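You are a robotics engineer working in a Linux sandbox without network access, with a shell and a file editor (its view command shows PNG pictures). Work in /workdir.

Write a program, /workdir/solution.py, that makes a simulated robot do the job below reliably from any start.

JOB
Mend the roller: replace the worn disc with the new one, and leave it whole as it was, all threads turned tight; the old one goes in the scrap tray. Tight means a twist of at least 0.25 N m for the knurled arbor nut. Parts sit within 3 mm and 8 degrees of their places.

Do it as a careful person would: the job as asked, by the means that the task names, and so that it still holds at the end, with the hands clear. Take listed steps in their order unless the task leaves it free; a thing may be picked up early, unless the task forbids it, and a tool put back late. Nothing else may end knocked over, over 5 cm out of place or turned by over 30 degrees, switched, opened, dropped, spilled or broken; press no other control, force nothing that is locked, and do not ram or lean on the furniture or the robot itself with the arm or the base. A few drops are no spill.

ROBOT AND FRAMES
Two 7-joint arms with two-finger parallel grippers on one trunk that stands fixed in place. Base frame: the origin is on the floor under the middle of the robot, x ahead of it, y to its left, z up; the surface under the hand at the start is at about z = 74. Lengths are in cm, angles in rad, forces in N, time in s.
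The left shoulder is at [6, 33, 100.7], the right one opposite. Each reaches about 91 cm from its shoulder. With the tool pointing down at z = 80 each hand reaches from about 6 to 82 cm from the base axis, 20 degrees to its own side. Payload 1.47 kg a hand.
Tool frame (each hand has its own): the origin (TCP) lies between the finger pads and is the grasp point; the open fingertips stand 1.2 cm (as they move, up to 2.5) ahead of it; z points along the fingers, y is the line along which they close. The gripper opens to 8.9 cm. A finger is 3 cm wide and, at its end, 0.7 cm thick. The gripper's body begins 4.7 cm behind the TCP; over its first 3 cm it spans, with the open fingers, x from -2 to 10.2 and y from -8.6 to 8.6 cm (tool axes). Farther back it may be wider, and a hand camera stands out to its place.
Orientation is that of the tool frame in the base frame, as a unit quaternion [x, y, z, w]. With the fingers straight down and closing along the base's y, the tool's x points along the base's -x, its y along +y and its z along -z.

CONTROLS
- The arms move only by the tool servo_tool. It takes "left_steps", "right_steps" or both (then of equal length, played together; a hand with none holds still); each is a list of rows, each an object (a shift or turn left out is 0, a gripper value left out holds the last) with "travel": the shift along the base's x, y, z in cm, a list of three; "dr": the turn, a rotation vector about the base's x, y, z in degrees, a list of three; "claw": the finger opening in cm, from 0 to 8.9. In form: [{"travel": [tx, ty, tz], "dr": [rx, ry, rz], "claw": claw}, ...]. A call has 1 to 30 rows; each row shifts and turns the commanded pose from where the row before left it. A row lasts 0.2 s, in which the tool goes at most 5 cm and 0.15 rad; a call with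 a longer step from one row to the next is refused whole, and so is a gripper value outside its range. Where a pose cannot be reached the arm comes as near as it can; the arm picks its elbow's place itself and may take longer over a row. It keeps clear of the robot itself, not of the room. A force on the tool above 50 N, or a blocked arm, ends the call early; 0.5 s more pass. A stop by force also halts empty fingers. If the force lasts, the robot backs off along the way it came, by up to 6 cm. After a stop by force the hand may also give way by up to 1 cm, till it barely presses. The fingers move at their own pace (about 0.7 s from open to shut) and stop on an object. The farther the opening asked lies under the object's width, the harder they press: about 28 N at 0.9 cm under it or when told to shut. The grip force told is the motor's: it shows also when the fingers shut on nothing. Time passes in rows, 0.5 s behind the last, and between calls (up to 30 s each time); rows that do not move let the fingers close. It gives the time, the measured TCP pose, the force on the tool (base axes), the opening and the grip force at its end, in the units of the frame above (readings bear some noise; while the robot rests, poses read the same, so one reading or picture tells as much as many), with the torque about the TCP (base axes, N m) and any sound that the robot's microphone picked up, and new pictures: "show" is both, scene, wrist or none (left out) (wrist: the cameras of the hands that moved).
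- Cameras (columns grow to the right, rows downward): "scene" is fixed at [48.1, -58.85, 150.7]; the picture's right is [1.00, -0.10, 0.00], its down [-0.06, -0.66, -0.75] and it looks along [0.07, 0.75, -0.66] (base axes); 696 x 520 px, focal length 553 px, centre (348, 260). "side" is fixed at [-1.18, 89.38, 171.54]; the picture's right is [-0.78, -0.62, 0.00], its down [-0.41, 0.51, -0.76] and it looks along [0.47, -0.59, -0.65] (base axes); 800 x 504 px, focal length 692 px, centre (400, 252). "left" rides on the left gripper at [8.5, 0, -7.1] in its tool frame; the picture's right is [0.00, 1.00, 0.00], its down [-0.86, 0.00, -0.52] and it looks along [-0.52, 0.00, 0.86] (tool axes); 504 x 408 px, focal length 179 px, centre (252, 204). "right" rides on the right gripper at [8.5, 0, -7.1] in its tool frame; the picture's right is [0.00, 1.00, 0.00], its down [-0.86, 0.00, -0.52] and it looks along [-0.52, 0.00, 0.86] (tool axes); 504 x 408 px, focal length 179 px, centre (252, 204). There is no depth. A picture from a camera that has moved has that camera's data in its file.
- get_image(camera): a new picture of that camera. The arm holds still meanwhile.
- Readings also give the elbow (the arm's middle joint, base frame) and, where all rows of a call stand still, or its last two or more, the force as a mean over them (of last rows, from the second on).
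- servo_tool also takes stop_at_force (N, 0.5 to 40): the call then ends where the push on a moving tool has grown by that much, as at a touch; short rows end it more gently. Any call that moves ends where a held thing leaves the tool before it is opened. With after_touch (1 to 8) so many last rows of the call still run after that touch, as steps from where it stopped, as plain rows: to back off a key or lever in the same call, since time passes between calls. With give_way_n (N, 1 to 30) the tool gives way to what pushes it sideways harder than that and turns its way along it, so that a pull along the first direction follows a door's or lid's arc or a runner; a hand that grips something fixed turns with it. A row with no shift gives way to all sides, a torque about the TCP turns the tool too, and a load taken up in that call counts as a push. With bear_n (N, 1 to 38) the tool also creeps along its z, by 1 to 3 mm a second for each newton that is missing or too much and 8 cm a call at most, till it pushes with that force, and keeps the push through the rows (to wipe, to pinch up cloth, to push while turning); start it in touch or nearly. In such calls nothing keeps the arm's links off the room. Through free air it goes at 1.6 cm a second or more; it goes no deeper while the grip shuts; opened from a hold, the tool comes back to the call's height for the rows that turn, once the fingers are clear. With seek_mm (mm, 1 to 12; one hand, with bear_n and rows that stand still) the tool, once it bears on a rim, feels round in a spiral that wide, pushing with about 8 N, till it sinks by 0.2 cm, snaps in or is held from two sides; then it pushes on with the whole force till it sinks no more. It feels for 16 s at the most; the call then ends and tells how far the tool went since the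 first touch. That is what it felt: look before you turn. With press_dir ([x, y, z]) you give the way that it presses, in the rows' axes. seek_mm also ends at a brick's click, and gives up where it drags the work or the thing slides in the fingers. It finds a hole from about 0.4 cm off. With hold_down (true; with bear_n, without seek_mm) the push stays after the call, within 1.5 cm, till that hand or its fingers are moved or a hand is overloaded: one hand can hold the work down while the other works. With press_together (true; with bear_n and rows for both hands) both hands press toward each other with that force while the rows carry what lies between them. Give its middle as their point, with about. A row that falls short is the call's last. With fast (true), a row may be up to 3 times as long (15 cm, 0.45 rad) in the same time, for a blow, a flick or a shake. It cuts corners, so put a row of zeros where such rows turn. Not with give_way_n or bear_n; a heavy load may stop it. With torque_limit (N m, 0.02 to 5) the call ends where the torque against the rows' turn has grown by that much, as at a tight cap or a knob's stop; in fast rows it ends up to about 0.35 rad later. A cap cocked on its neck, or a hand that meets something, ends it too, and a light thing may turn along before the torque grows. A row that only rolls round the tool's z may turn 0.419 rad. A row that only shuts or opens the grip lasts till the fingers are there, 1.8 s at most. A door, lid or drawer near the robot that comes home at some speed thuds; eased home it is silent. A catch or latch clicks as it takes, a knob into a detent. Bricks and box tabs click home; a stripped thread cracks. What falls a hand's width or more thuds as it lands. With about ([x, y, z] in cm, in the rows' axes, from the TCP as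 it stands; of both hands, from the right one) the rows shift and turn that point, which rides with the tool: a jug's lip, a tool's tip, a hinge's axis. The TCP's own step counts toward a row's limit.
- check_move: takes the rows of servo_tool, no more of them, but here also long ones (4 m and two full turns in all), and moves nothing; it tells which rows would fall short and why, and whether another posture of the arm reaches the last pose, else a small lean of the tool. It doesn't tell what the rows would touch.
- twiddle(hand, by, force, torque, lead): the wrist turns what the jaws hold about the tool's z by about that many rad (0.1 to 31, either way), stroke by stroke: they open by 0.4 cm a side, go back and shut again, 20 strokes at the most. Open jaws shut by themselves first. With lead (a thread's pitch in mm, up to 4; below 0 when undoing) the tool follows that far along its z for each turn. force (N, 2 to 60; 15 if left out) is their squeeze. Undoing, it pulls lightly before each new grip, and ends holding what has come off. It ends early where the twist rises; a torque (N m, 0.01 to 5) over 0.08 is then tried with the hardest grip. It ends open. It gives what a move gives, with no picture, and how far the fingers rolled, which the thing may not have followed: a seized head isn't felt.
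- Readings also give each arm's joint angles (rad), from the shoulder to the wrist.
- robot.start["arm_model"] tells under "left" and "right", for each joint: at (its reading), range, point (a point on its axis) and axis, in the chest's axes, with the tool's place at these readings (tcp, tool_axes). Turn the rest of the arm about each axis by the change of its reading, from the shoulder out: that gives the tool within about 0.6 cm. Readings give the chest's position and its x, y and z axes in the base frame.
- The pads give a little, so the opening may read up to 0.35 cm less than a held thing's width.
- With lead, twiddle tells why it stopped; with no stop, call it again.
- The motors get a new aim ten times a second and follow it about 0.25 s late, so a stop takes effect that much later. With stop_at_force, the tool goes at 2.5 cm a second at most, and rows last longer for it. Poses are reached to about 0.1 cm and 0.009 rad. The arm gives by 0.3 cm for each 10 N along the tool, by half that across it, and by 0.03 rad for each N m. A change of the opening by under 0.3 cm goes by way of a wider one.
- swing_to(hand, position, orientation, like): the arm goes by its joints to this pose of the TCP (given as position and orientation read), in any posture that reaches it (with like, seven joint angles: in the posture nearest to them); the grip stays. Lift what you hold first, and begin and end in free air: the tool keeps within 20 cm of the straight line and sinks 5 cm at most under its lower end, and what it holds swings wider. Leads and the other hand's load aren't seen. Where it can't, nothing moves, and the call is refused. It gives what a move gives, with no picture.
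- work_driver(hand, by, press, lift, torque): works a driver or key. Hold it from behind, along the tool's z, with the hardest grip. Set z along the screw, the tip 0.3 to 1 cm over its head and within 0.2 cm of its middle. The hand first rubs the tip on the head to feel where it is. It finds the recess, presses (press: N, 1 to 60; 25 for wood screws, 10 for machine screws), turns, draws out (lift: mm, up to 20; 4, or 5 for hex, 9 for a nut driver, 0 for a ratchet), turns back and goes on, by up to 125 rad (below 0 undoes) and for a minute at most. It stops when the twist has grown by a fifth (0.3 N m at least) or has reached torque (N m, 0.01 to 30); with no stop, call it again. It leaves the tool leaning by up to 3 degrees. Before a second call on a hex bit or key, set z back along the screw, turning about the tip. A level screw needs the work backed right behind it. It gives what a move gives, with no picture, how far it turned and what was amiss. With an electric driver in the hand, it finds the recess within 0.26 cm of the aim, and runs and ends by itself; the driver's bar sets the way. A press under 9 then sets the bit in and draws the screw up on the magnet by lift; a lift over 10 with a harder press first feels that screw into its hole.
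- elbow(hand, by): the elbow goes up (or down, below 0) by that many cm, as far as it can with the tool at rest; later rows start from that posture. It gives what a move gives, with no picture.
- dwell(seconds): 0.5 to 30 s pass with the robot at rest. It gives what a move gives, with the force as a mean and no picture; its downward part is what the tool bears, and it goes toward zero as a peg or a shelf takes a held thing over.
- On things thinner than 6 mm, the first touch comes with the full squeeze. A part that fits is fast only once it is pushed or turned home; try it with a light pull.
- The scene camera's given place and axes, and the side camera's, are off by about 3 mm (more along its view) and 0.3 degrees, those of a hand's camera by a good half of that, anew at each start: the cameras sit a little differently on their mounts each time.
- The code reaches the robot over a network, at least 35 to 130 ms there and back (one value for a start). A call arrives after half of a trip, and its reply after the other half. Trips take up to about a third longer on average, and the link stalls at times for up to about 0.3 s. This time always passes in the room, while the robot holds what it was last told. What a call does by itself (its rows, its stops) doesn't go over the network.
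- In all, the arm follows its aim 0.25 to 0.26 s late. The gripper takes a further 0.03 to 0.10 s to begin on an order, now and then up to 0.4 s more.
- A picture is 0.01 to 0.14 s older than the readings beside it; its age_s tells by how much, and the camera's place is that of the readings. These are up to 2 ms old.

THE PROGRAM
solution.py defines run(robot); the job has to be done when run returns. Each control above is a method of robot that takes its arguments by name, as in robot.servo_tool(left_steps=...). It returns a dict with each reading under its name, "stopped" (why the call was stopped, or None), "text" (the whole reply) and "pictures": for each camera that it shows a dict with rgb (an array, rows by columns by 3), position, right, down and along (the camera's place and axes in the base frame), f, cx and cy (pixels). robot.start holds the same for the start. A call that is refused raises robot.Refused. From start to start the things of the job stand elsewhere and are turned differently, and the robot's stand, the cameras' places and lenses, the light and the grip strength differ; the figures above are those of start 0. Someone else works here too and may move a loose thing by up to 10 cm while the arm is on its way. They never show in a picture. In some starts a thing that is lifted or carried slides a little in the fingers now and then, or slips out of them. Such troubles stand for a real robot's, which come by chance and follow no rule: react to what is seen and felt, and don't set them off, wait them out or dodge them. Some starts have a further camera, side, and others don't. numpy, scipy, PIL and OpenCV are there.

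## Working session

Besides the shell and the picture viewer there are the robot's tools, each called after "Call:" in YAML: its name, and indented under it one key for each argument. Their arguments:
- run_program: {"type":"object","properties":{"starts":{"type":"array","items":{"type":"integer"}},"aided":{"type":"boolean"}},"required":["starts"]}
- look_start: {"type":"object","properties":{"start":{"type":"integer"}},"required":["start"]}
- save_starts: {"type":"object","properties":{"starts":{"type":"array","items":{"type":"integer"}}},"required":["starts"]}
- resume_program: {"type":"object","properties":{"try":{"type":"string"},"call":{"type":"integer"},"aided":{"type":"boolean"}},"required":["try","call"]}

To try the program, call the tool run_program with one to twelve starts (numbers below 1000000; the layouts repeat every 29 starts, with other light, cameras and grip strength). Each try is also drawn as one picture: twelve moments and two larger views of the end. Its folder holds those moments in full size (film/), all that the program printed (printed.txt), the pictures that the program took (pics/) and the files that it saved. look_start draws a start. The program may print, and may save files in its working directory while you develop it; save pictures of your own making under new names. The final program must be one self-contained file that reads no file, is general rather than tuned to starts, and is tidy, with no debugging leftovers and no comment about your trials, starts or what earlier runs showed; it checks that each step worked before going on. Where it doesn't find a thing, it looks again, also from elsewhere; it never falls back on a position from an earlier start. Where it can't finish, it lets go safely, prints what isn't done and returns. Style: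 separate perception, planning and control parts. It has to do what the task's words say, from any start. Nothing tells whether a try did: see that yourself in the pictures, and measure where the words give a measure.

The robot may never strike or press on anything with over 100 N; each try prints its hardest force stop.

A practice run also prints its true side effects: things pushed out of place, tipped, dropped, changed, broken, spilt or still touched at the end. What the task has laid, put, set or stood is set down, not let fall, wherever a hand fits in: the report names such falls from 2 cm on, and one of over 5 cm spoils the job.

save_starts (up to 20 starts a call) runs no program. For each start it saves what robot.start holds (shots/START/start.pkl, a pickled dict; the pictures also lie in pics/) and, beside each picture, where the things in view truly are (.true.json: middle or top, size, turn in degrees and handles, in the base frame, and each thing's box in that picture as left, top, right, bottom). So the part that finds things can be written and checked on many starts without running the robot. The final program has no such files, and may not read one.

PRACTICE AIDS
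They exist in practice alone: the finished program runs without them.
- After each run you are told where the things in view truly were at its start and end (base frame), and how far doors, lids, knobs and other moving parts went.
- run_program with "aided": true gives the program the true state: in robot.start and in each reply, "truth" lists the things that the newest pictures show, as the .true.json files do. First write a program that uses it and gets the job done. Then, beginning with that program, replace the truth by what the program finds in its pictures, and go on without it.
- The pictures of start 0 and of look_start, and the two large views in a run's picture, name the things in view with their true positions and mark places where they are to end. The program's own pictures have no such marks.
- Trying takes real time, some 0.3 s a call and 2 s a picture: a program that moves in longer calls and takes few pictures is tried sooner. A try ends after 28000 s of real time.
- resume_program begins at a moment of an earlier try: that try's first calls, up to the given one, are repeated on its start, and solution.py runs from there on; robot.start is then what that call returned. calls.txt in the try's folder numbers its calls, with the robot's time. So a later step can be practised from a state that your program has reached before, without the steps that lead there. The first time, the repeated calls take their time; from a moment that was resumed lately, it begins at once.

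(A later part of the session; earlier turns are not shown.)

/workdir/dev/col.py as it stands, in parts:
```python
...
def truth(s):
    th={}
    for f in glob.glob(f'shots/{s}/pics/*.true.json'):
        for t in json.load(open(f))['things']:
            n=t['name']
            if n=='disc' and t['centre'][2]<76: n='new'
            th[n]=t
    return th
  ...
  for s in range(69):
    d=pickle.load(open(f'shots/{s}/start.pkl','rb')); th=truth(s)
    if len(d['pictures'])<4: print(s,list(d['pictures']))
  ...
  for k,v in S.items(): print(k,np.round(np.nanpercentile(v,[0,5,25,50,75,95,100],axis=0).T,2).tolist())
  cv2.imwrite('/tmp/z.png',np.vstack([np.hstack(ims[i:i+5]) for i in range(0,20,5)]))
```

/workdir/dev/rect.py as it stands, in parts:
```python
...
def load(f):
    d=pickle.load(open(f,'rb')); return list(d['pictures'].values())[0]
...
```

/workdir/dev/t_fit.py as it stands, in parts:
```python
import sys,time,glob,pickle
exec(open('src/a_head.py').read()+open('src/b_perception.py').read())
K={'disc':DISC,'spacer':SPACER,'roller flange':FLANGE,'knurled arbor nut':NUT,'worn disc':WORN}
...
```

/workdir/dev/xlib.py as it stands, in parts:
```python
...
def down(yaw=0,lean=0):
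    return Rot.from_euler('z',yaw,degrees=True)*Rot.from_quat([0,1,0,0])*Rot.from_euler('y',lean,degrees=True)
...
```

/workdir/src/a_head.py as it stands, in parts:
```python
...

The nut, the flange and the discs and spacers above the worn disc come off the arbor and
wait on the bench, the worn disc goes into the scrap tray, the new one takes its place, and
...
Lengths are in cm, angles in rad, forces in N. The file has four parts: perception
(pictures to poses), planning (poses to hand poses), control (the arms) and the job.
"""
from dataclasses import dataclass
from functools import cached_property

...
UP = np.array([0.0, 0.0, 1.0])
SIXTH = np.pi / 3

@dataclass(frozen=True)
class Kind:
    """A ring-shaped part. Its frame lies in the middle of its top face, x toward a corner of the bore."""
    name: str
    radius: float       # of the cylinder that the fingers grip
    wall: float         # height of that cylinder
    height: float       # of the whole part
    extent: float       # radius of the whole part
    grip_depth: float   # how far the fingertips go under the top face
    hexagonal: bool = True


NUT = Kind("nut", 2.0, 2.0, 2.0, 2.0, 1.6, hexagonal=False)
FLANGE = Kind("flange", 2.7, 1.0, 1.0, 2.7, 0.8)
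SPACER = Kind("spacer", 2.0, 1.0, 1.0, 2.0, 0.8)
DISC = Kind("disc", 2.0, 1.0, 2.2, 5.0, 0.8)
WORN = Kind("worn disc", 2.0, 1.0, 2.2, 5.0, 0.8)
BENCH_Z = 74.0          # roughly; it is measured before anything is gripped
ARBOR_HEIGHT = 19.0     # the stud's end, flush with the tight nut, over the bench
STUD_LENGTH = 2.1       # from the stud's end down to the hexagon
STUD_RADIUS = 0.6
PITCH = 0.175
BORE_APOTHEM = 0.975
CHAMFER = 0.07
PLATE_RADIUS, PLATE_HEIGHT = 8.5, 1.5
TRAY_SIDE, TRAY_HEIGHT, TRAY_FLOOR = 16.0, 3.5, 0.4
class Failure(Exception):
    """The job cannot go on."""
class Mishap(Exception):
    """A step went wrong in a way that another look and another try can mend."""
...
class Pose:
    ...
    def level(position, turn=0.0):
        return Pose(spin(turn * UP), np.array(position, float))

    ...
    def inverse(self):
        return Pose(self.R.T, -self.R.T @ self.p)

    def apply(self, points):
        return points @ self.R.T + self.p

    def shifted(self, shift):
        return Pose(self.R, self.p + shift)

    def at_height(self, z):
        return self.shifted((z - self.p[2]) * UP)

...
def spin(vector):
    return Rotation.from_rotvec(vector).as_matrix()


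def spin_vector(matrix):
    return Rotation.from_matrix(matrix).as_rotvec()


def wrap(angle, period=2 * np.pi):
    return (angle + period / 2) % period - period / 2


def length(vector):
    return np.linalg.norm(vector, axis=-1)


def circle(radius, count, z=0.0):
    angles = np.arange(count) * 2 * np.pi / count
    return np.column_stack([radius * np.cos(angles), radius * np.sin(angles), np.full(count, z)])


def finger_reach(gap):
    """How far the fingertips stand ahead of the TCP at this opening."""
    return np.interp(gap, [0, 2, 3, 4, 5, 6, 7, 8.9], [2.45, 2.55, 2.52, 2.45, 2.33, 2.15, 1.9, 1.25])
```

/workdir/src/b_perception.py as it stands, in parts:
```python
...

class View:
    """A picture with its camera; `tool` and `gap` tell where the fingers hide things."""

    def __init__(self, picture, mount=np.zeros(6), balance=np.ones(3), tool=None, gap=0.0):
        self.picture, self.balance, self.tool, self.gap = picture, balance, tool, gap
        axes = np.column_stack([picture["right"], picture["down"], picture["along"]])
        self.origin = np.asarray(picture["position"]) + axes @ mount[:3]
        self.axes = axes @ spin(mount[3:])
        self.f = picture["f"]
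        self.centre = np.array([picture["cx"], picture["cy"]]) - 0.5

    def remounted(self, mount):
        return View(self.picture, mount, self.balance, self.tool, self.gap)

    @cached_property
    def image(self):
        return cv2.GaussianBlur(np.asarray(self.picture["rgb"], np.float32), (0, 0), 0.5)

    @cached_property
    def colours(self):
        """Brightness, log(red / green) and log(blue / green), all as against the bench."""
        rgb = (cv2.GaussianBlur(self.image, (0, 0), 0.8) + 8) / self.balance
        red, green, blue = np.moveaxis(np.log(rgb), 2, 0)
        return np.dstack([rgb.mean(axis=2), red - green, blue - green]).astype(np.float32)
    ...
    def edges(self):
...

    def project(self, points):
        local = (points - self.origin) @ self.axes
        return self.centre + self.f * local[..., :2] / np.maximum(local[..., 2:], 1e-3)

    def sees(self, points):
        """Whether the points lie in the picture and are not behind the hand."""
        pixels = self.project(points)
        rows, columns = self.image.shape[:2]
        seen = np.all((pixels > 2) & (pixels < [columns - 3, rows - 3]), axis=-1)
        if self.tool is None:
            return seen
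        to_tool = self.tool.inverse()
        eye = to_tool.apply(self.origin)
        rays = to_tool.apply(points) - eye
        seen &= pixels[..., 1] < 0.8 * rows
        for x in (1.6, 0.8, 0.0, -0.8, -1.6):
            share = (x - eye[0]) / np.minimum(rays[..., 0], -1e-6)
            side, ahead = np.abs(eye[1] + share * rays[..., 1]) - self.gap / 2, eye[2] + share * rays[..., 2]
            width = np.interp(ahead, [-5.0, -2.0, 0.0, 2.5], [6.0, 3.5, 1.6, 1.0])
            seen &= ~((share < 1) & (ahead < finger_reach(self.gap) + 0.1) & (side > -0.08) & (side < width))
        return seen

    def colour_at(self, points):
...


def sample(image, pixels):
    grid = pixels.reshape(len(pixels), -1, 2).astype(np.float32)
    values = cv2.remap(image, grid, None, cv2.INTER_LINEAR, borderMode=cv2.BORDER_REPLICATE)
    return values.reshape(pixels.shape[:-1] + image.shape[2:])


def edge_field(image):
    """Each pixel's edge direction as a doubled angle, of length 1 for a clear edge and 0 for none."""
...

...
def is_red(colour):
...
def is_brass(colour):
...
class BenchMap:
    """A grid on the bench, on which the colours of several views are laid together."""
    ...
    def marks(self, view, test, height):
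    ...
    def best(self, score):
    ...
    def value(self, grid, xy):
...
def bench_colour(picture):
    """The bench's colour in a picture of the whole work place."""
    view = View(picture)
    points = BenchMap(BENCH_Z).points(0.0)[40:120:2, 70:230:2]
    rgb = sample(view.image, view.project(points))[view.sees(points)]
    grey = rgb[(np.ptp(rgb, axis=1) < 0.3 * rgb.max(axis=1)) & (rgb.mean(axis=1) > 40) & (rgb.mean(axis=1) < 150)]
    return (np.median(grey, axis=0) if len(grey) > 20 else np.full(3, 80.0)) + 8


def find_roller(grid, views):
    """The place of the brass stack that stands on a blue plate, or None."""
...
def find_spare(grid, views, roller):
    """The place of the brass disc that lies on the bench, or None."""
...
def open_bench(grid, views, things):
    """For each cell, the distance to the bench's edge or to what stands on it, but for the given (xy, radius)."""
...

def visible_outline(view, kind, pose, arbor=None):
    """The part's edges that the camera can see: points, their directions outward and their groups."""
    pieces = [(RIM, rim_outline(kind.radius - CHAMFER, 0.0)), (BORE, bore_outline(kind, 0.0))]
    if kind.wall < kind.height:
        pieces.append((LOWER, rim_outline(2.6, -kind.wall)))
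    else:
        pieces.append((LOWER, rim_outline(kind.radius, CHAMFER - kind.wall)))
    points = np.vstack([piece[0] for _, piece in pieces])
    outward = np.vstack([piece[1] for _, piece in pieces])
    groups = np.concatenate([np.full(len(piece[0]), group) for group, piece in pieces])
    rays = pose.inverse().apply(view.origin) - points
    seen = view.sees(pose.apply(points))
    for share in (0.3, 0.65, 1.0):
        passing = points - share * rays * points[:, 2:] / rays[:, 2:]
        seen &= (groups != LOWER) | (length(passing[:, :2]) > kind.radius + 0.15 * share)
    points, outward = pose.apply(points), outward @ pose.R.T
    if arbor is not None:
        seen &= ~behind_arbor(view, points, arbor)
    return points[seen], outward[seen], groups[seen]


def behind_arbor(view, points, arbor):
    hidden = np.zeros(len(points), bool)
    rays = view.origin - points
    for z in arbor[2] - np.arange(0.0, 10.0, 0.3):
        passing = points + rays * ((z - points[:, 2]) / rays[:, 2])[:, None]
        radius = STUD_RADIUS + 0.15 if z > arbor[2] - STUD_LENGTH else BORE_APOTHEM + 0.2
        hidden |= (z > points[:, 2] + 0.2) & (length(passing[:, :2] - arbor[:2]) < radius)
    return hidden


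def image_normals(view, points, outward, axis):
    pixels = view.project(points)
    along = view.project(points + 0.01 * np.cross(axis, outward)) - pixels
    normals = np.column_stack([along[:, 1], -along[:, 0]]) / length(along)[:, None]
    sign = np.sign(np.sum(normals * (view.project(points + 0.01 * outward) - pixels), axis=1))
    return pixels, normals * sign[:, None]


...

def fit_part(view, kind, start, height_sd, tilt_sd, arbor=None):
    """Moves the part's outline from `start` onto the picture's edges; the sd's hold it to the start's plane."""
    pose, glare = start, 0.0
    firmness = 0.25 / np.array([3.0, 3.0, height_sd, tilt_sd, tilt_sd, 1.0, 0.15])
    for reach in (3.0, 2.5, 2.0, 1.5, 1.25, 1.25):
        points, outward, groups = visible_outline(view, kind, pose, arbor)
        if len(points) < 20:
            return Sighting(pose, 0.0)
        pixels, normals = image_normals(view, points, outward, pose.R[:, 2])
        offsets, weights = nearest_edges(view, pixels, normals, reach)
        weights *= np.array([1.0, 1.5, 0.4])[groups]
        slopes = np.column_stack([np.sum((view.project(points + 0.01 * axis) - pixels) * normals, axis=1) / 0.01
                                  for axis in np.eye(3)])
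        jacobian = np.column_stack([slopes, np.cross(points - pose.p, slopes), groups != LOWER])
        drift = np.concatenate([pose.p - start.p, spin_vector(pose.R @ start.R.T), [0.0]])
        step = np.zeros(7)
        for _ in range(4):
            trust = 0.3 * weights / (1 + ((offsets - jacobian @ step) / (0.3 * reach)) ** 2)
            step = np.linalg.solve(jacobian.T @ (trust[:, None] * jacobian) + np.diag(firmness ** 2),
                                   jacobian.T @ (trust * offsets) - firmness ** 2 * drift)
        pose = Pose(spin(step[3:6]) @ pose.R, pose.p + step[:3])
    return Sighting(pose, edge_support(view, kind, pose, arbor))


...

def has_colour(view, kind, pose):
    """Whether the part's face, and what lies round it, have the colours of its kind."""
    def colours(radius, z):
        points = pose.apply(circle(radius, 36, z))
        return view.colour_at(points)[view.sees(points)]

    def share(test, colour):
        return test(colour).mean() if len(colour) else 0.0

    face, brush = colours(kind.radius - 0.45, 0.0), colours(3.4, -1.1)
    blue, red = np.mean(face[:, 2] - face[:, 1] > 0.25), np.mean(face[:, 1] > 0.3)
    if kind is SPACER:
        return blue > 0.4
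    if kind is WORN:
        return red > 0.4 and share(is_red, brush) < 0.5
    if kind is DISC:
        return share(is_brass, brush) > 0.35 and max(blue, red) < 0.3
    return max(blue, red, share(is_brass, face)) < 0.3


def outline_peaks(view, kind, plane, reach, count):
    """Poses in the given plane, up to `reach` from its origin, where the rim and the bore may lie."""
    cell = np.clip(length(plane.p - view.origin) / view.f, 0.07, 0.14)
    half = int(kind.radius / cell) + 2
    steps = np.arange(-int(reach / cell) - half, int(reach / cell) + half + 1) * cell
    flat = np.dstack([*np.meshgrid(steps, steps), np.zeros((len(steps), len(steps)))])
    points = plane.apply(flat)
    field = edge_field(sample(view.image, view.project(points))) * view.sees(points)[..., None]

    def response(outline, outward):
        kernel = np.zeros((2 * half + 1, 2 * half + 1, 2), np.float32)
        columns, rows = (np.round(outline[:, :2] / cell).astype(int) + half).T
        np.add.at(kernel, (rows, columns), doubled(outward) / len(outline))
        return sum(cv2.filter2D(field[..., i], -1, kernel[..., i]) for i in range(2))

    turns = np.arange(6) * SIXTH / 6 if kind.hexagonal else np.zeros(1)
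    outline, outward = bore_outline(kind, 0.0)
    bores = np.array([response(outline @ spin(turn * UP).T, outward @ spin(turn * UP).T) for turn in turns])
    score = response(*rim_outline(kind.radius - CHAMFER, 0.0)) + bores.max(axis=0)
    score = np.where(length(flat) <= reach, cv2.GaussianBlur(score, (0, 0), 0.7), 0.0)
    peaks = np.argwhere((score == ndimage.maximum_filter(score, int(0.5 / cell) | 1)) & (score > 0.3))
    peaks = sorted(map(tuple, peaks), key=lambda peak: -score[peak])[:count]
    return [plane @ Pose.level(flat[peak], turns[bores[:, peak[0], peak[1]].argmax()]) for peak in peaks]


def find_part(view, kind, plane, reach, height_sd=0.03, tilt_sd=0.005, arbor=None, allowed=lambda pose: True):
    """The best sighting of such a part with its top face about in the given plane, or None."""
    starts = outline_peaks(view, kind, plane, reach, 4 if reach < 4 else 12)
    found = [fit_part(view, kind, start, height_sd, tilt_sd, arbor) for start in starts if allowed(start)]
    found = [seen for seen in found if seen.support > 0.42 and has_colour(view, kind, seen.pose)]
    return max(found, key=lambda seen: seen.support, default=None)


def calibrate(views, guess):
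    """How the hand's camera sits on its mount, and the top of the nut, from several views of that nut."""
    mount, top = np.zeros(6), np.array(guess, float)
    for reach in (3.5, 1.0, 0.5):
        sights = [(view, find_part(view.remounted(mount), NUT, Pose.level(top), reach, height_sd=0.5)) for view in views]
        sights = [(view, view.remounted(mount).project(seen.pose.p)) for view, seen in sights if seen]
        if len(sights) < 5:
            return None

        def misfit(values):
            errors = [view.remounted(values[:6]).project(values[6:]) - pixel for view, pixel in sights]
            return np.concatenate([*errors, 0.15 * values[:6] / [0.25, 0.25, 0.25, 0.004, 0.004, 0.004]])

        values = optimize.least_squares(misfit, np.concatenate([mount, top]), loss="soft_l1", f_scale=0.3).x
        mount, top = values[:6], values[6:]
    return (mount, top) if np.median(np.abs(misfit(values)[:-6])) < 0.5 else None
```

```bash
cd /workdir; python3 - <<'EOF'
import re
p='src/a_head.py'; s=open(p).read()
s=s.replace("from dataclasses import dataclass\n","from dataclasses import dataclass, field, replace\n")
s=s.replace("PITCH = 0.175\n","PITCH_MM = 1.75\nTHREAD_START = 1.0      # a loose nut rests this far above its tight place\n")
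open(p,'w').write(s)

p='src/b_perception.py'; s=open(p).read()
old=s[s.index("class View:"):s.index("    @cached_property\n    def image")]
new='''@dataclass
class View:
    """A picture with its camera's pose. For a hand's camera, the last three tell what hides things."""
    picture: dict
    camera: Pose
    balance: np.ndarray
    tool: Pose = None
    gap: float = 0.0
    load_radius: float = 0.0

    @property
    def origin(self):
        return self.camera.p

'''
s=s.replace(old,new)
s=s.replace('''        local = (points - self.origin) @ self.axes
        return self.centre + self.f * local[..., :2] / np.maximum(local[..., 2:], 1e-3)
''','''        local = (points - self.origin) @ self.camera.R
        centre = np.array([self.picture["cx"], self.picture["cy"]]) - 0.5
        return centre + self.picture["f"] * local[..., :2] / np.maximum(local[..., 2:], 1e-3)
''')
s=s.replace('''        seen &= pixels[..., 1] < 0.8 * rows
''','''        seen &= pixels[..., 1] < 0.8 * rows
        seen &= length(eye[:2] + rays[..., :2] * (2.7 - eye[2]) / np.maximum(rays[..., 2:], 1e-6)) >= self.load_radius
''')
s=s.replace('''def sample(image, pixels):''','''def camera_pose(picture):
    axes = np.column_stack([picture["right"], picture["down"], picture["along"]])
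    return Pose(Rotation.from_matrix(axes).as_matrix(), np.array(picture["position"], float))


def sample(image, pixels):''')
s=s.replace("    view = View(picture)\n","    view = View(picture, camera_pose(picture), np.ones(3))\n")
s=s.replace("    pose, glare = start, 0.0\n","    pose = start\n")
s=s.replace("length(plane.p - view.origin) / view.f,",'length(plane.p - view.origin) / view.picture["f"],')
old=s[s.index("def has_colour"):s.index("def outline_peaks")]
new='''def ring_colours(view, pose, radius, z):
    points = pose.apply(circle(radius, 36, z))
    return view.colour_at(points)[view.sees(points)]


def share(marks):
    return marks.mean() if len(marks) else 0.0


def has_red_hub(view, pose):
    hub = np.vstack([ring_colours(view, pose, 1.55, 0.0), ring_colours(view, pose, 2.25, -1.0)])
    return share(hub[:, 1] > 0.3) > 0.35


def has_colour(view, kind, pose):
    """Whether the part's face, and what lies round it, have the colours of its kind."""
    face, brush = ring_colours(view, pose, kind.radius - 0.45, 0.0), ring_colours(view, pose, 3.4, -1.1)
    blueness = face[:, 2] - face[:, 1]
    if kind is SPACER:
        return share(blueness > 0.05) > 0.3
    if kind is WORN:
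        return has_red_hub(view, pose) and share(is_red(brush)) < 0.5
    if share(blueness > 0.25) > 0.3 or share(face[:, 1] > 0.3) > 0.3:
        return False
    return share(is_brass(brush)) > 0.35 if kind is DISC else share(is_brass(face)) < 0.3


'''
s=s.replace(old,new)
old=s[s.index("def calibrate"):]
new='''def calibrate(views, top):
    """The camera's pose in the tool frame and the nut's place, from views all round that nut; or None."""
    told = views[0].tool.inverse() @ views[0].camera

    def eye(values):
        return told @ Pose(spin(values[3:6]), values[:3])

    def nut(values):
        return np.append(values[6:], top[2])

    def corrected(view, values):
        return replace(view, camera=view.tool @ eye(values))

    def misfit(values):
        errors = [corrected(view, values).project(nut(values)) - pixel for view, pixel in sights]
        return np.concatenate([*errors, 0.4 * values[:6] / [0.2, 0.2, 0.3, 0.004, 0.004, 0.004]])

    values = np.concatenate([np.zeros(6), top[:2]])
    for reach, height_sd in ((1.8, 0.4), (0.5, 0.15)):
        found = [(view, find_part(corrected(view, values), NUT, Pose.level(nut(values)), reach, height_sd))
                 for view in views]
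        sights = [(view, corrected(view, values).project(seen.pose.p)) for view, seen in found if seen]
        if len(sights) < 4:
            return None
        values = optimize.least_squares(misfit, values, loss="soft_l1", f_scale=0.7).x
    return (eye(values), nut(values)) if np.median(np.abs(misfit(values)[:-6])) < 1.0 else None


def find_held(view, kind, grip):
    """The held part's pose in the tool frame, given where it sat before; or None if it is not seen."""
    before = view.tool @ grip
    free = find_part(view, kind, before, 1.5, height_sd=0.4, tilt_sd=0.1, coloured=False)
    if free is None:
        return None
    firm = fit_part(view, kind, before, 0.01, 0.003)
    lean = length(np.cross(free.pose.R[:, 2], before.R[:, 2]))
    unmoved = length(firm.pose.p - before.p) < 0.08 and lean < 0.04 and firm.support > free.support - 0.08
    seen = Pose(firm.pose.R, (firm.pose.p + before.p) / 2) if unmoved else free.pose
    return view.tool.inverse() @ seen
'''
s=s.replace(old,new)
old=s[s.index("def find_part"):s.index("def calibrate")]
new='''def find_part(view, kind, plane, reach, height_sd=0.03, tilt_sd=0.005, coloured=True, allowed=lambda pose: True):
    """The best sighting of such a part with its top face about in the given plane, or None."""
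    starts = outline_peaks(view, kind, plane, reach, 4 if reach < 4 else 12)
    found = [fit_part(view, kind, start, height_sd, tilt_sd) for start in starts if allowed(start)]
    found = [seen for seen in found if seen.support > 0.42 and (not coloured or has_colour(view, kind, seen.pose))]
    return max(found, key=lambda seen: seen.support, default=None)


'''
s=s.replace(old,new)
# parts are not fitted while the arbor passes through them
old=s[s.index("def behind_arbor"):s.index("def image_normals")]
s=s.replace(old,'')
s=s.replace("def visible_outline(view, kind, pose, arbor=None):","def visible_outline(view, kind, pose):")
s=s.replace('''    if arbor is not None:
        seen &= ~behind_arbor(view, points, arbor)
''','')
s=s.replace(", height_sd, tilt_sd, arbor=None):",", height_sd, tilt_sd):").replace("pose, arbor)","pose)")
s=s.replace("    for share in (0.3, 0.65, 1.0):\n        passing = points - share * rays","    for rise in (0.3, 0.65, 1.0):\n        passing = points - rise * rays").replace("kind.radius + 0.15 * share)","kind.radius + 0.15 * rise)")
s=s.replace("            share = (x - eye[0])","            way = (x - eye[0])").replace("np.abs(eye[1] + share * rays[..., 1]) - self.gap / 2, eye[2] + share * rays[..., 2]","np.abs(eye[1] + way * rays[..., 1]) - self.gap / 2, eye[2] + way * rays[..., 2]").replace("~((share < 1)","~((way < 1)")
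s=s.replace("    field = edge_field(","    edges = edge_field(").replace("cv2.filter2D(field[..., i]","cv2.filter2D(edges[..., i]")
open(p,'w').write(s)
EOF
grep -n "arbor" src/b_perception.py
cat > src/c_planning.py <<'EOF'

# -------------------------------------------------------------------------------- planning

SHOULDERS = {"left": np.array([6.0, 33.0, 100.7]), "right": np.array([6.0, -33.0, 100.7])}
ARM_SPAN, WRIST_OUT, WRIST_UP = 64.75, 7.6, 24.7    # shoulder to wrist; wrist to TCP with the fingers down
HOVER = 9.0             # the TCP's height over the bench at which a held part clears the tray
OPEN = 8.9
ON_ARBOR, IN_HAND, ON_BENCH, LOST = "on the arbor", "in the hand", "on the bench", "lost"


def hand_pose(position, heading):
    """Fingers straight down, with the camera's side toward `heading`."""
    return Pose(spin(heading * UP) @ np.diag([1.0, -1.0, -1.0]), np.array(position, float))


def bearing(side, position):
    """The direction from the shoulder; as a heading, it leaves the wrist in the middle of its range."""
    return np.arctan2(position[1] - SHOULDERS[side][1], position[0] - SHOULDERS[side][0])


def reach_left(side, xy, z):
    """How much farther out than this the hand could go at that height."""
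    rise = z + WRIST_UP - SHOULDERS[side][2]
    return np.sqrt(ARM_SPAN ** 2 - rise ** 2) + WRIST_OUT - length(xy[..., :2] - SHOULDERS[side][:2])


def within_reach(side, pose):
    """The pose, drawn toward the shoulder as far as the arm's length makes it necessary."""
    inward = -spin(bearing(side, pose.p) * UP)[:, 0]
    return pose.shifted(inward * max(-reach_left(side, pose.p, pose.p[2]), 0.0))


def rest_pose(side):
    position = [30.0, np.sign(SHOULDERS[side][1]) * 38.0, BENCH_Z + 38.0]
    return hand_pose(position, bearing(side, position))


def survey_poses():
    """Poses high over the bench from which the hands' cameras look across it."""
    for x, y in ((42.0, 12.0), (52.0, 35.0)):
        for side in SHOULDERS:
            position = [x, np.sign(SHOULDERS[side][1]) * y, BENCH_Z + 38.0]
            for offset in (2.2, -2.2):
                yield side, hand_pose(position, bearing(side, position) + offset)


def grip_height(kind, top):
    """The TCP's height for gripping a part whose top face is at `top`."""
    return top - kind.grip_depth + finger_reach(2 * kind.radius)


@dataclass(eq=False)
class Part:
    kind: Kind
    pose: Pose          # where it was last seen or put
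    where: str
    seat: float = None  # the height of its top face in the whole roller


@dataclass
class Layout:
    """What is known of the work place, and where the hands may go in it."""
    arbor: np.ndarray           # the stud's end
    tray: Pose
    parts: list
    grid: BenchMap
    open_map: np.ndarray = None
    blocked: list = field(default_factory=list)
    axis_places: list = field(default_factory=list)
    hexagon_turns: list = field(default_factory=list)

    @property
    def bench(self):
        return self.arbor[2] - ARBOR_HEIGHT

    def nearest_side(self, xy):
        return max(SHOULDERS, key=lambda side: reach_left(side, xy, self.bench))

    def reaches(self, side, xy):
        return reach_left(side, xy, self.bench + HOVER) > 0.7

    @property
    def travel_height(self):
        """The TCP's height at which a held part passes over the stud."""
        heights = self.arbor[2] + np.arange(4.4, 6.05, 0.1)
        reached = reach_left(self.nearest_side(self.arbor), self.arbor, heights) > 0.05
        return heights[reached].max(initial=heights[0])

    def note_axis(self, pose):
        """Takes in the pose that a part had on the arbor."""
        self.axis_places.append(pose.p[:2])
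        self.arbor = np.append(np.median(self.axis_places, axis=0), self.arbor[2])

    @property
    def hexagon_turn(self):
        turns = np.array(self.hexagon_turns)
        middle = min(turns, key=lambda turn: np.abs(wrap(turns - turn, SIXTH)).sum())
        return middle + np.median(wrap(turns - middle, SIXTH))

    def obstacles(self, but):
        """Upright cylinders (x, y, radius, top) for all but the given part."""
        stack = min([part.seat - part.kind.height for part in self.parts if part.seat and part.where != ON_ARBOR],
                    default=self.arbor[2])
        things = [(*self.arbor[:2], PLATE_RADIUS, self.bench + PLATE_HEIGHT),
                  (*self.arbor[:2], DISC.extent + 0.3, stack), (*self.arbor[:2], 1.3, self.arbor[2])]
        things += [(*part.pose.p[:2], part.kind.extent, part.pose.p[2])
                   for part in self.parts if part.where == ON_BENCH and part is not but]
        rim = circle(1.0, 32)
        rim = self.tray.apply(rim * TRAY_SIDE / 2 / np.abs(rim).max(axis=1, keepdims=True))
        things += [(*xy, 0.6, self.bench + TRAY_HEIGHT) for xy in rim[:, :2]]
        things += [(*xy, 3.0, self.bench + TRAY_HEIGHT) for xy in self.blocked]
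        return np.array(things)

    def clearance(self, hand, gap, but):
        """The least room between the boxes round the hand and the things that stand as high as they are."""
        things = self.obstacles(but)
        x, y, _ = hand.inverse().apply(things[:, :3]).T
        least = np.inf
        for back, front, half_width, underside in ((-1.5, 1.5, gap / 2 + 1.2, -2.5), (-2.0, 2.0, gap / 2 + 4.0, 0.5),
                                                   (-2.5, 10.5, 8.6, 4.5), (-7.5, 10.5, 8.6, 9.0)):
            outside = np.column_stack([np.maximum(back - x, x - front), np.abs(y) - half_width])
            room = length(np.maximum(outside, 0.0)) + np.minimum(outside.max(axis=1), 0.0) - things[:, 2]
            least = room[things[:, 3] > hand.p[2] + underside].min(initial=least)
        return least

    def bench_hand(self, side, position, gap, part, attempt=0):
        """The hand's pose at this position that leaves it the most room; later attempts favour other headings."""
        outline = np.array([[10.5, 6, 0], [10.5, -6, 0], [0, 8.6, 0], [0, -8.6, 0], [-4, 0, 0]])
        favoured = (0.0, 1.3, -1.3, 2.2, -2.2)[attempt % 5]

        def merit(offset):
            hand = hand_pose(position, bearing(side, position) + offset)
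            unknown = np.minimum(self.grid.value(self.open_map, hand.apply(outline)[:, :2]), 2.0).mean()
            return min(self.clearance(hand, gap, part), 3.0) + 1.5 * unknown - 0.4 * abs(offset - favoured)

        return hand_pose(position, bearing(side, position) + max(np.linspace(-2.3, 2.3, 23), key=merit))

    def arbor_hand(self, z, offset=0.0):
        return hand_pose([*self.arbor[:2], z], bearing(self.nearest_side(self.arbor), self.arbor) + offset)

    def threading_hand(self, kind, grip, top, shift, twist):
        """The hand's pose that brings the held part, level and in line with the arbor, to the height `top`."""
        turn = (self.arbor_hand(top) @ grip).turn
        if kind.hexagonal:
            turn += wrap(self.hexagon_turn - turn, SIXTH)
        return Pose.level([*(self.arbor[:2] + shift), top], turn + twist) @ grip.inverse()

    def free_spot(self, sides, part):
        """A place on the bench near the roller, with room round it, that all these hands reach."""
        xy = self.grid.xy
        things = self.obstacles(part)
        room = (length(xy[..., None, :] - things[:, :2]) - things[:, 2]).min(axis=-1)
        distance = length(xy - self.arbor[:2])
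        usable = (room > 6.5) & (distance > 16.0) & (length(xy - self.tray.p[:2]) > TRAY_SIDE / 2)
        for side in sides:
            usable &= (reach_left(side, xy, self.travel_height) > 1.5) & (length(xy - SHOULDERS[side][:2]) > 27.0)
        cost = distance + 1.5 * np.maximum(13.0 - self.open_map, 0.0) + 1.5 * np.maximum(10.0 - room, 0.0)
        cost += np.maximum(xy[..., 0] - self.arbor[0] + 3.0, 0.0) + 100 * (self.open_map < part.kind.extent + 1.0)
        if not usable.any():
            raise Failure("there is no free place on the bench")
        return self.grid.best(np.where(usable, -cost, -np.inf))[0]

    def tray_spot(self, side):
        """The place nearest to the tray's middle at which this hand can lay a disc in it, or None."""
        inward = -spin(bearing(side, self.tray.p) * UP)[:, 0]
        shift = inward * max(0.8 - reach_left(side, self.tray.p, self.bench + HOVER), 0.0)
        return (self.tray.p + shift)[:2] if np.abs(shift @ self.tray.R).max() < 1.9 else None

    def in_tray(self, part):
        offset = self.tray.inverse().apply(part.pose.p)
        return np.abs(offset[:2]).max() < TRAY_SIDE / 2 - 3.0 and offset[2] < TRAY_HEIGHT

    def search_poses(self, part):
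        """Poses from which to look for a lost part: over its last place, then all round the roller."""
        ring = self.arbor[:2] + circle(17.0, 8)[:, :2]
        places = sorted(ring, key=lambda xy: length(xy - part.pose.p[:2]))
        for xy, offset in [(part.pose.p[:2], 1.5), (part.pose.p[:2], -1.5)] + [(xy, 0.0) for xy in places]:
            side = self.nearest_side(self.arbor)
            side = side if self.reaches(side, xy) else self.nearest_side(xy)
            pose = within_reach(side, hand_pose([*xy, self.travel_height], bearing(side, xy) + offset))
            if pose.p[0] < self.arbor[0] + 6.0 or self.grid.value(self.open_map, pose.p[None, :2])[0] > 4.0:
                yield side, pose
EOF
cat > src/d_control.py <<'EOF'

# --------------------------------------------------------------------------------- control

class Rig:
    """The robot, its newest readings and its fixed cameras."""

    def __init__(self, robot):
        self.robot, self.readings = robot, robot.start
        self.balances = {camera: bench_colour(picture) for camera, picture in robot.start["pictures"].items()}

    def do(self, control, **arguments):
        try:
            self.readings = getattr(self.robot, control)(**arguments)
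        except self.robot.Refused as refusal:
            raise Mishap(f"{control} was refused: {refusal}") from None
        return self.readings["stopped"] or ""

    def picture(self, camera):
        return self.robot.get_image(camera=camera)["pictures"][camera]

    def fixed_views(self, pictures=None):
        cameras = [camera for camera in self.balances if camera not in SHOULDERS]
        pictures = pictures or {camera: self.picture(camera) for camera in cameras}
        return [View(pictures[camera], camera_pose(pictures[camera]), self.balances[camera]) for camera in cameras]


class Arm:
    """One arm with its hand, its camera and the part that it holds."""

    def __init__(self, rig, side):
        self.rig, self.side = rig, side
        start = rig.robot.start
        model = start["arm_model"][side]
        self.wrist_sense = -np.sign(np.dot(model["axis"][-1], model["tool_axes"][2]))
        self.eye = self.pose.inverse() @ camera_pose(start["pictures"][side])
        self.load = None
        self.grip = None    # the load's pose in the tool frame

    def reading(self, name):
        return np.array(self.rig.readings[f"{self.side}_{name}"], float)

    @property
    def pose(self):
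        return Pose(Rotation.from_quat(self.reading("orientation")).as_matrix(), self.reading("position"))

    @property
    def gap(self):
        return float(self.reading("finger_gap"))

    def view(self, picture):
        return View(picture, self.pose @ self.eye, self.rig.balances[self.side], self.pose, self.gap)

    def look(self):
        self.felt_force()
        return self.view(self.rig.picture(self.side))

    def felt_force(self):
        self.rig.do("dwell", seconds=0.5)
        self.check_load()
        return self.reading("force")

    def check_load(self):
        if self.load and self.gap < 2 * self.load.kind.radius - 0.7:
            part = self.let_go(LOST)
            raise Mishap(f"the {part.kind.name} slipped out of the fingers")

    def let_go(self, where):
        part, self.load = self.load, None
        part.pose, part.where = self.pose @ self.grip, where
        return part

    def play(self, rows, **options):
        """Runs the rows; tells whether they ran to their end."""
        for first in range(0, len(rows), 30):
            stopped = self.rig.do("servo_tool", **{f"{self.side}_steps": rows[first:first + 30]}, **options)
            if self.load and "left the tool" in stopped:
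                raise Mishap(f"the {self.let_go(LOST).kind.name} slipped out of the fingers")
            self.check_load()
            if stopped:
                return False
        return True

    def rows_to(self, goal, step, eased):
        """Rows from the measured pose to the goal, rolling the way that keeps the wrist in its range."""
        start = self.pose
        wrist = self.wrist_sense * self.reading("joint angles")[-1]
        swing = wrap(bearing(self.side, goal.p) - bearing(self.side, start.p))
        roll = wrap(wrist + goal.turn - start.turn - swing) - wrist + swing
        lean = spin_vector(spin(-roll * UP) @ goal.R @ start.R.T)
        least = max(length(goal.p - start.p) / step, (abs(roll) + length(lean)) / 0.14, 1.0)
        shares = np.linspace(0.0, 1.0, int(np.ceil(least * (1.5 if eased else 1.0))) + 1)
        if eased:
            shares = shares * shares * (3 - 2 * shares)
        turns = [spin(part * roll * UP) @ spin(part * lean) for part in shares]
        return [{"travel": ((goal.p - start.p) * (after - before)).tolist(),
                 "dr": np.degrees(spin_vector(turned @ unturned.T)).tolist()}
                for before, after, unturned, turned in zip(shares, shares[1:], turns, turns[1:])]

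    def move(self, goal, opening=None):
        """A move through free air."""
        rows = self.rows_to(goal, 3.0 if self.load else 4.5, eased=True)
        if opening is not None:
            rows[0]["claw"] = float(opening)
        if not self.play(rows) or length(self.pose.p - goal.p) > 1.2:
            raise Mishap(f"the {self.side} hand did not get to where it was sent")

    def approach(self, goal, step=0.5, guard=5.0):
        """A slow move that stops at a touch; tells whether it got there."""
        return self.play(self.rows_to(goal, step, eased=False), stop_at_force=guard)

    def lower_to(self, goal):
        if not self.approach(goal) or length(self.pose.p - goal.p) > 0.8:
            raise Mishap(f"the {self.side} hand met something on its way down")

    def settle(self, goal):
        for _ in range(2):
            if length(self.pose.p - goal.p) > 0.04:
                self.approach(goal, step=0.1)

    def rise(self, by):
        self.approach(self.pose.shifted(by * UP), guard=10.0)

    def feel_down(self, expected, beyond):
        """Lowers the hand past the expected pose till it touches; tells whether it did."""
        if not self.approach(expected.shifted(0.6 * UP), guard=4.0):
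            self.rise(0.5)
        return not self.approach(expected.shifted(-beyond * UP), step=0.1, guard=4.0)

    def slide(self, by):
        """Moves a part along the arbor, easing off side loads; tells whether it went all the way."""
        goal, stops = self.pose.p[2] + by, 0
        while abs(goal - self.pose.p[2]) > 0.12 and stops < 3:
            side_load = self.reading("force")[:2]
            ease = np.clip(0.02 * side_load, -0.1, 0.1) * (length(side_load) > 1.5)
            height = self.pose.p[2]
            travel = np.append(ease, np.clip(goal - height, -2.0, 2.0))
            count = int(np.ceil(abs(travel[2]) / 0.3))
            ended = self.play([{"travel": (travel / count).tolist()}] * count, stop_at_force=8.0)
            stops += not ended or abs(self.pose.p[2] - height) < 0.5 * abs(travel[2])
        return abs(goal - self.pose.p[2]) <= 0.12

    def set_fingers(self, opening):
        self.play([{"claw": float(opening)}])

    def take(self, part, pose):
        """Shuts the fingers on the part, which lies at that pose."""
        self.set_fingers(0.0)
        if abs(self.gap - 2 * part.kind.radius + 0.05) > 0.35:
            self.set_fingers(2 * part.kind.radius + 2.0)
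            part.where = LOST
            raise Mishap(f"the fingers did not close on the {part.kind.name}")
        grip = self.pose.inverse() @ pose
        self.load, self.grip, part.where = part, Pose(grip.R, grip.p * [1, 0, 1]), IN_HAND

    def release(self, where):
        part = self.let_go(where)
        self.set_fingers(2 * part.kind.radius + 1.4)

    def twiddle(self, by, torque):
        """Turns the nut, inward for `by` over 0; tells whether the twist rose to the torque."""
        lead = float(np.sign(by)) * PITCH_MM
        return "torque" in self.rig.do("twiddle", hand=self.side, by=by, force=20, torque=torque, lead=lead)
EOF
cat > src/e_job.py <<'EOF'

# --------------------------------------------------------------------------------- the job

TIGHT = 0.5             # N m, twice what is asked
FEELER_GAP = 2.8        # the fingertips pass the hexagon and land on a part's face


class Job:
    def __init__(self, robot):
        self.rig = Rig(robot)
        self.arms = {side: Arm(self.rig, side) for side in SHOULDERS}
        self.layout = self.worker = None
        self.attempt = 0
        self.undone = ["the worn disc is not in the tray", "the new disc is not fitted"]

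    def run(self):
        views = self.persist(self.survey)
        self.persist(self.measure_arbor, views)
        spare, = self.layout.parts
        self.undone.append("the roller is not whole and tight")
        waiting, worn = self.take_apart()
        self.persist(self.scrap, worn)
        self.undone.pop(0)
        spare.seat = worn.seat
        worn.seat = None
        self.persist(self.put_on, spare)
        self.undone.pop(0)
        for part in reversed(waiting):
            self.persist(self.put_on, part)
        self.undone.pop(0)

    def persist(self, step, *arguments):
        """Runs a step, which goes on from wherever things are, again after each mishap."""
        for self.attempt in range(8):
            try:
                return step(*arguments)
            except Mishap as mishap:
                print(f"Trying again: {mishap}.")
        raise Failure(f"the step '{step.__name__.replace('_', ' ')}' failed again and again")

    def leave(self):
        """Sets down what a hand still holds and takes both hands clear."""
        for arm in self.arms.values():
            if arm.load:
                self.persist(self.set_aside, arm.load)
        for arm in self.arms.values():
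            self.persist(self.rest, arm)

    # Moving about

    def rise(self, arm):
        if self.layout and arm.pose.p[2] < self.layout.travel_height - 0.3:
            arm.move(within_reach(arm.side, arm.pose.at_height(self.layout.travel_height)))

    def rest(self, arm):
        if length(arm.pose.p - rest_pose(arm.side).p) > 2.0:
            self.rise(arm)
            arm.move(rest_pose(arm.side))

    def travel(self, arm, goal, opening=None):
        """Up, across over the stud's height, and gently down to the goal."""
        for other in self.arms.values():
            if other is not arm:
                self.rest(other)
        self.rise(arm)
        arm.move(within_reach(arm.side, goal.at_height(self.layout.travel_height)), opening)
        if goal.p[2] < self.layout.travel_height - 0.1:
            arm.lower_to(within_reach(arm.side, goal))

    def go_to_arbor(self, z, opening):
        """Brings the empty working hand onto the arbor's axis, at this height."""
        arm, goal = self.worker, self.layout.arbor_hand(z)
        if length(arm.pose.p[:2] - goal.p[:2]) > 0.5:
            self.travel(arm, goal.at_height(self.layout.travel_height), opening)
        if z > arm.pose.p[2]:
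            arm.rise(z - arm.pose.p[2])
        if abs(wrap(goal.turn - arm.pose.turn)) > 0.1:
            arm.move(goal.at_height(arm.pose.p[2]))
        if abs(arm.gap - opening) > 0.3:
            arm.set_fingers(opening)
        arm.lower_to(goal)

    # Finding things

    def survey(self):
        """Finds the roller, the new disc and the tray, with more views if need be; returns the views."""
        pictures = self.rig.robot.start["pictures"]
        views = self.rig.fixed_views(pictures) + [arm.view(pictures[side]) for side, arm in self.arms.items()]
        grid, vantages = BenchMap(BENCH_Z), survey_poses()
        while True:
            roller, tray = find_roller(grid, views), find_tray(grid, views)
            spare = None if roller is None else find_spare(grid, views, roller)
            if spare is not None and tray is not None:
                break
            side, pose = next(vantages, (None, None))
            if side is None:
                raise Failure("the roller, the new disc and the tray are not all to be seen")
            for arm in self.arms.values():
                self.rest(arm)
            self.arms[side].move(pose)
            views += [self.arms[side].look()] + self.rig.fixed_views()
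        spare = Part(DISC, Pose.level([*spare, BENCH_Z + DISC.height]), ON_BENCH)
        self.layout = Layout(np.array([*roller, BENCH_Z + ARBOR_HEIGHT]), tray, [spare], grid)
        self.worker = self.arms[self.layout.nearest_side(roller)]
        return views

    def measure_arbor(self, views):
        """Feels the nut's height, then views the nut from all round to learn its place and the camera's."""
        arm, layout = self.worker, self.layout
        self.travel(arm, layout.arbor_hand(layout.travel_height, (0.0, 1.4, -1.4)[self.attempt % 3]), OPEN)
        seen = find_part(arm.look(), NUT, Pose.level(layout.arbor), 4.5, height_sd=0.6)
        if seen is None:
            raise Mishap("the nut is not to be seen")
        layout.arbor = seen.pose.p
        top = self.feel_top(layout.arbor[2] + 0.5, 2.0)
        if top is None:
            raise Mishap("the nut is not to be felt")
        layout.arbor = np.append(layout.arbor[:2], top)
        self.go_to_arbor(top + 3.0, OPEN)
        around, found = [], None
        for offset in (-0.8, -2.2, 0.8, 2.2, 1.5, 0.0, -1.5):
            arm.move(layout.arbor_hand(top + 1.9, offset))
            around.append(arm.look())
            found = calibrate(around, layout.arbor)
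            if found:
                break
        if not found:
            raise Mishap("the views of the nut do not agree")
        arm.eye, layout.arbor = found
        layout.note_axis(Pose.level(layout.arbor))
        layout.grid = BenchMap(layout.bench)
        layout.tray = layout.tray.at_height(layout.bench + TRAY_FLOOR)
        spare, = layout.parts
        spare.pose = spare.pose.at_height(layout.bench + DISC.height)
        known = [(layout.arbor[:2], PLATE_RADIUS + 2), (spare.pose.p[:2], DISC.extent + 2), (layout.tray.p[:2], 14.0)]
        layout.open_map = open_bench(layout.grid, views + around, known)

    def feel_top(self, expected, beyond):
        """The height of the uppermost face on the arbor, by touch; None if it is lower than `beyond` allows."""
        arm, reach = self.worker, finger_reach(FEELER_GAP)
        start = max(expected + reach + 0.8, min(arm.pose.p[2], self.layout.travel_height))
        if length(arm.pose.p[:2] - self.layout.arbor[:2]) > 0.5:
            start = self.layout.travel_height
        self.go_to_arbor(start, FEELER_GAP)
        if not arm.feel_down(self.layout.arbor_hand(expected + reach), beyond):
            return None
        top = arm.pose.p[2] - reach
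        arm.rise(0.6)
        return top

    def sight(self, view, part, reach):
        """Looks for a part that lies on the bench or in the tray, and notes its pose; tells whether it is seen."""
        layout = self.layout
        others = [other.pose.p[:2] for other in layout.parts if other is not part and other.where == ON_BENCH]

        def allowed(pose):
            return np.all(length(np.array(others + [layout.arbor[:2]]) - pose.p[:2]) > 3.5)

        for floor in (layout.bench, layout.tray.p[2]):
            plane = Pose.level([*part.pose.p[:2], floor + part.kind.height])
            seen = find_part(view, part.kind, plane, reach, allowed=allowed)
            if seen and (floor > layout.bench) == (np.abs(layout.tray.inverse().apply(seen.pose.p)[:2]).max() < 7.0):
                part.pose, part.where = seen.pose, ON_BENCH
                return True
        return False

    def search(self, part):
        """Finds a lost part again, on the arbor by touch or on the bench by sight."""
        for arm in self.arms.values():
            self.rise(arm)
        over_arbor = length(part.pose.p[:2] - self.layout.arbor[:2]) < 1.0
        if over_arbor and self.felt_on_arbor(part):
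            return
        for side, pose in self.layout.search_poses(part):
            self.travel(self.arms[side], pose, OPEN)
            if self.sight(self.arms[side].look(), part, 35.0):
                return
        if over_arbor or not self.felt_on_arbor(part):
            raise Failure(f"the {part.kind.name} is nowhere to be seen")

    def felt_on_arbor(self, part):
        top = None if part.seat is None else self.feel_top(part.seat, 0.55)
        if top is not None:
            part.pose, part.where = Pose.level([*self.layout.arbor[:2], top]), ON_ARBOR
        return top is not None

    # Taking apart

    def take_apart(self):
        """Clears the arbor down to the worn disc; returns the parts that wait on the bench, and that disc."""
        waiting, top = [], self.layout.arbor[2]
        for kind in (NUT, FLANGE, DISC, SPACER, DISC):
            part = Part(kind, Pose.level([*self.layout.arbor[:2], top]), ON_ARBOR, seat=top)
            self.layout.parts.append(part)
            if kind is DISC and self.persist(self.is_worn, part):
                part.kind = WORN
                return waiting, part
            self.persist(self.set_aside, part)
            waiting.append(part)
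            top -= kind.height
        raise Failure("no worn disc is within reach of the fingers")

    def is_worn(self, part):
        self.go_to_arbor(part.seat + 4.5, 2 * part.kind.radius + 1.4)
        return has_red_hub(self.worker.look(), part.pose)

    def set_aside(self, part):
        if part.where == LOST:
            self.search(part)
        if part.where == ON_ARBOR:
            self.take_off(part)
        for arm in self.arms.values():
            if arm.load is part:
                self.put_down(arm, self.layout.free_spot([arm.side], part), self.layout.bench)

    def grip_on_arbor(self, part):
        height = grip_height(part.kind, part.pose.p[2])
        self.go_to_arbor(height, 2 * part.kind.radius + 1.4)
        self.worker.settle(self.layout.arbor_hand(height))
        self.worker.take(part, part.pose)

    def take_off(self, part):
        """Draws the uppermost part off the arbor, and learns from it how the arbor stands."""
        arm, layout, kind = self.worker, self.layout, part.kind
        if kind is NUT:
            self.unscrew(part)
        else:
            self.grip_on_arbor(part)
        gripped, nominal = arm.pose, arm.grip
        if not arm.slide(layout.arbor[2] + 0.4 + kind.height - (gripped @ nominal).p[2]):
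            arm.slide(gripped.p[2] - arm.pose.p[2])
            arm.release(LOST)
            raise Mishap(f"the {kind.name} sticks on the arbor")
        view = arm.look()
        firm = find_part(view, kind, view.tool @ nominal, 0.6, coloured=False)
        if firm and length(firm.pose.p - (view.tool @ nominal).p) < 0.2:
            arm.grip = view.tool.inverse() @ firm.pose
        held = find_held(view, kind, arm.grip)
        if held is None:
            return
        if kind.hexagonal and (view.tool @ held).tilt < 0.05:
            layout.hexagon_turns.append((gripped @ held).turn)
            if length(held.p - nominal.p) < 0.2:
                layout.note_axis(gripped @ held)
        arm.grip = held

    def unscrew(self, nut):
        """Turns the nut out till a light pull lifts it; ends holding it."""
        arm = self.worker
        for _ in range(6):
            turns_left = (nut.seat + THREAD_START + 0.15 - nut.pose.p[2]) * 10 / PITCH_MM
            if turns_left < 1.8:
                self.grip_on_arbor(nut)
                if arm.approach(arm.pose.shifted(0.6 * UP), step=0.1, guard=5.0):
                    return
                arm.release(ON_ARBOR)
            self.go_to_arbor(grip_height(NUT, nut.pose.p[2] + 0.2), 2 * NUT.radius + 1.4)
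            arm.twiddle(-float(np.clip(2 * np.pi * turns_left, 4.0, 31.0)), torque=1.5)
            self.open_on_stud()
            self.feel_nut(nut)
        raise Failure("the nut does not come off")

    def open_on_stud(self):
        """If twiddling ended with the nut in the fingers, sets it back on the stud."""
        arm = self.worker
        if arm.gap < 2 * NUT.radius + 0.3:
            arm.feel_down(arm.pose, 1.0)
            arm.set_fingers(2 * NUT.radius + 1.4)

    def feel_nut(self, nut):
        tips = self.worker.pose.p[2] - finger_reach(2 * NUT.radius)
        top = self.feel_top(tips + NUT.grip_depth, 1.3)
        if top is None:
            nut.where = LOST
            raise Mishap("the nut is not on the stud")
        nut.pose = nut.pose.at_height(top)

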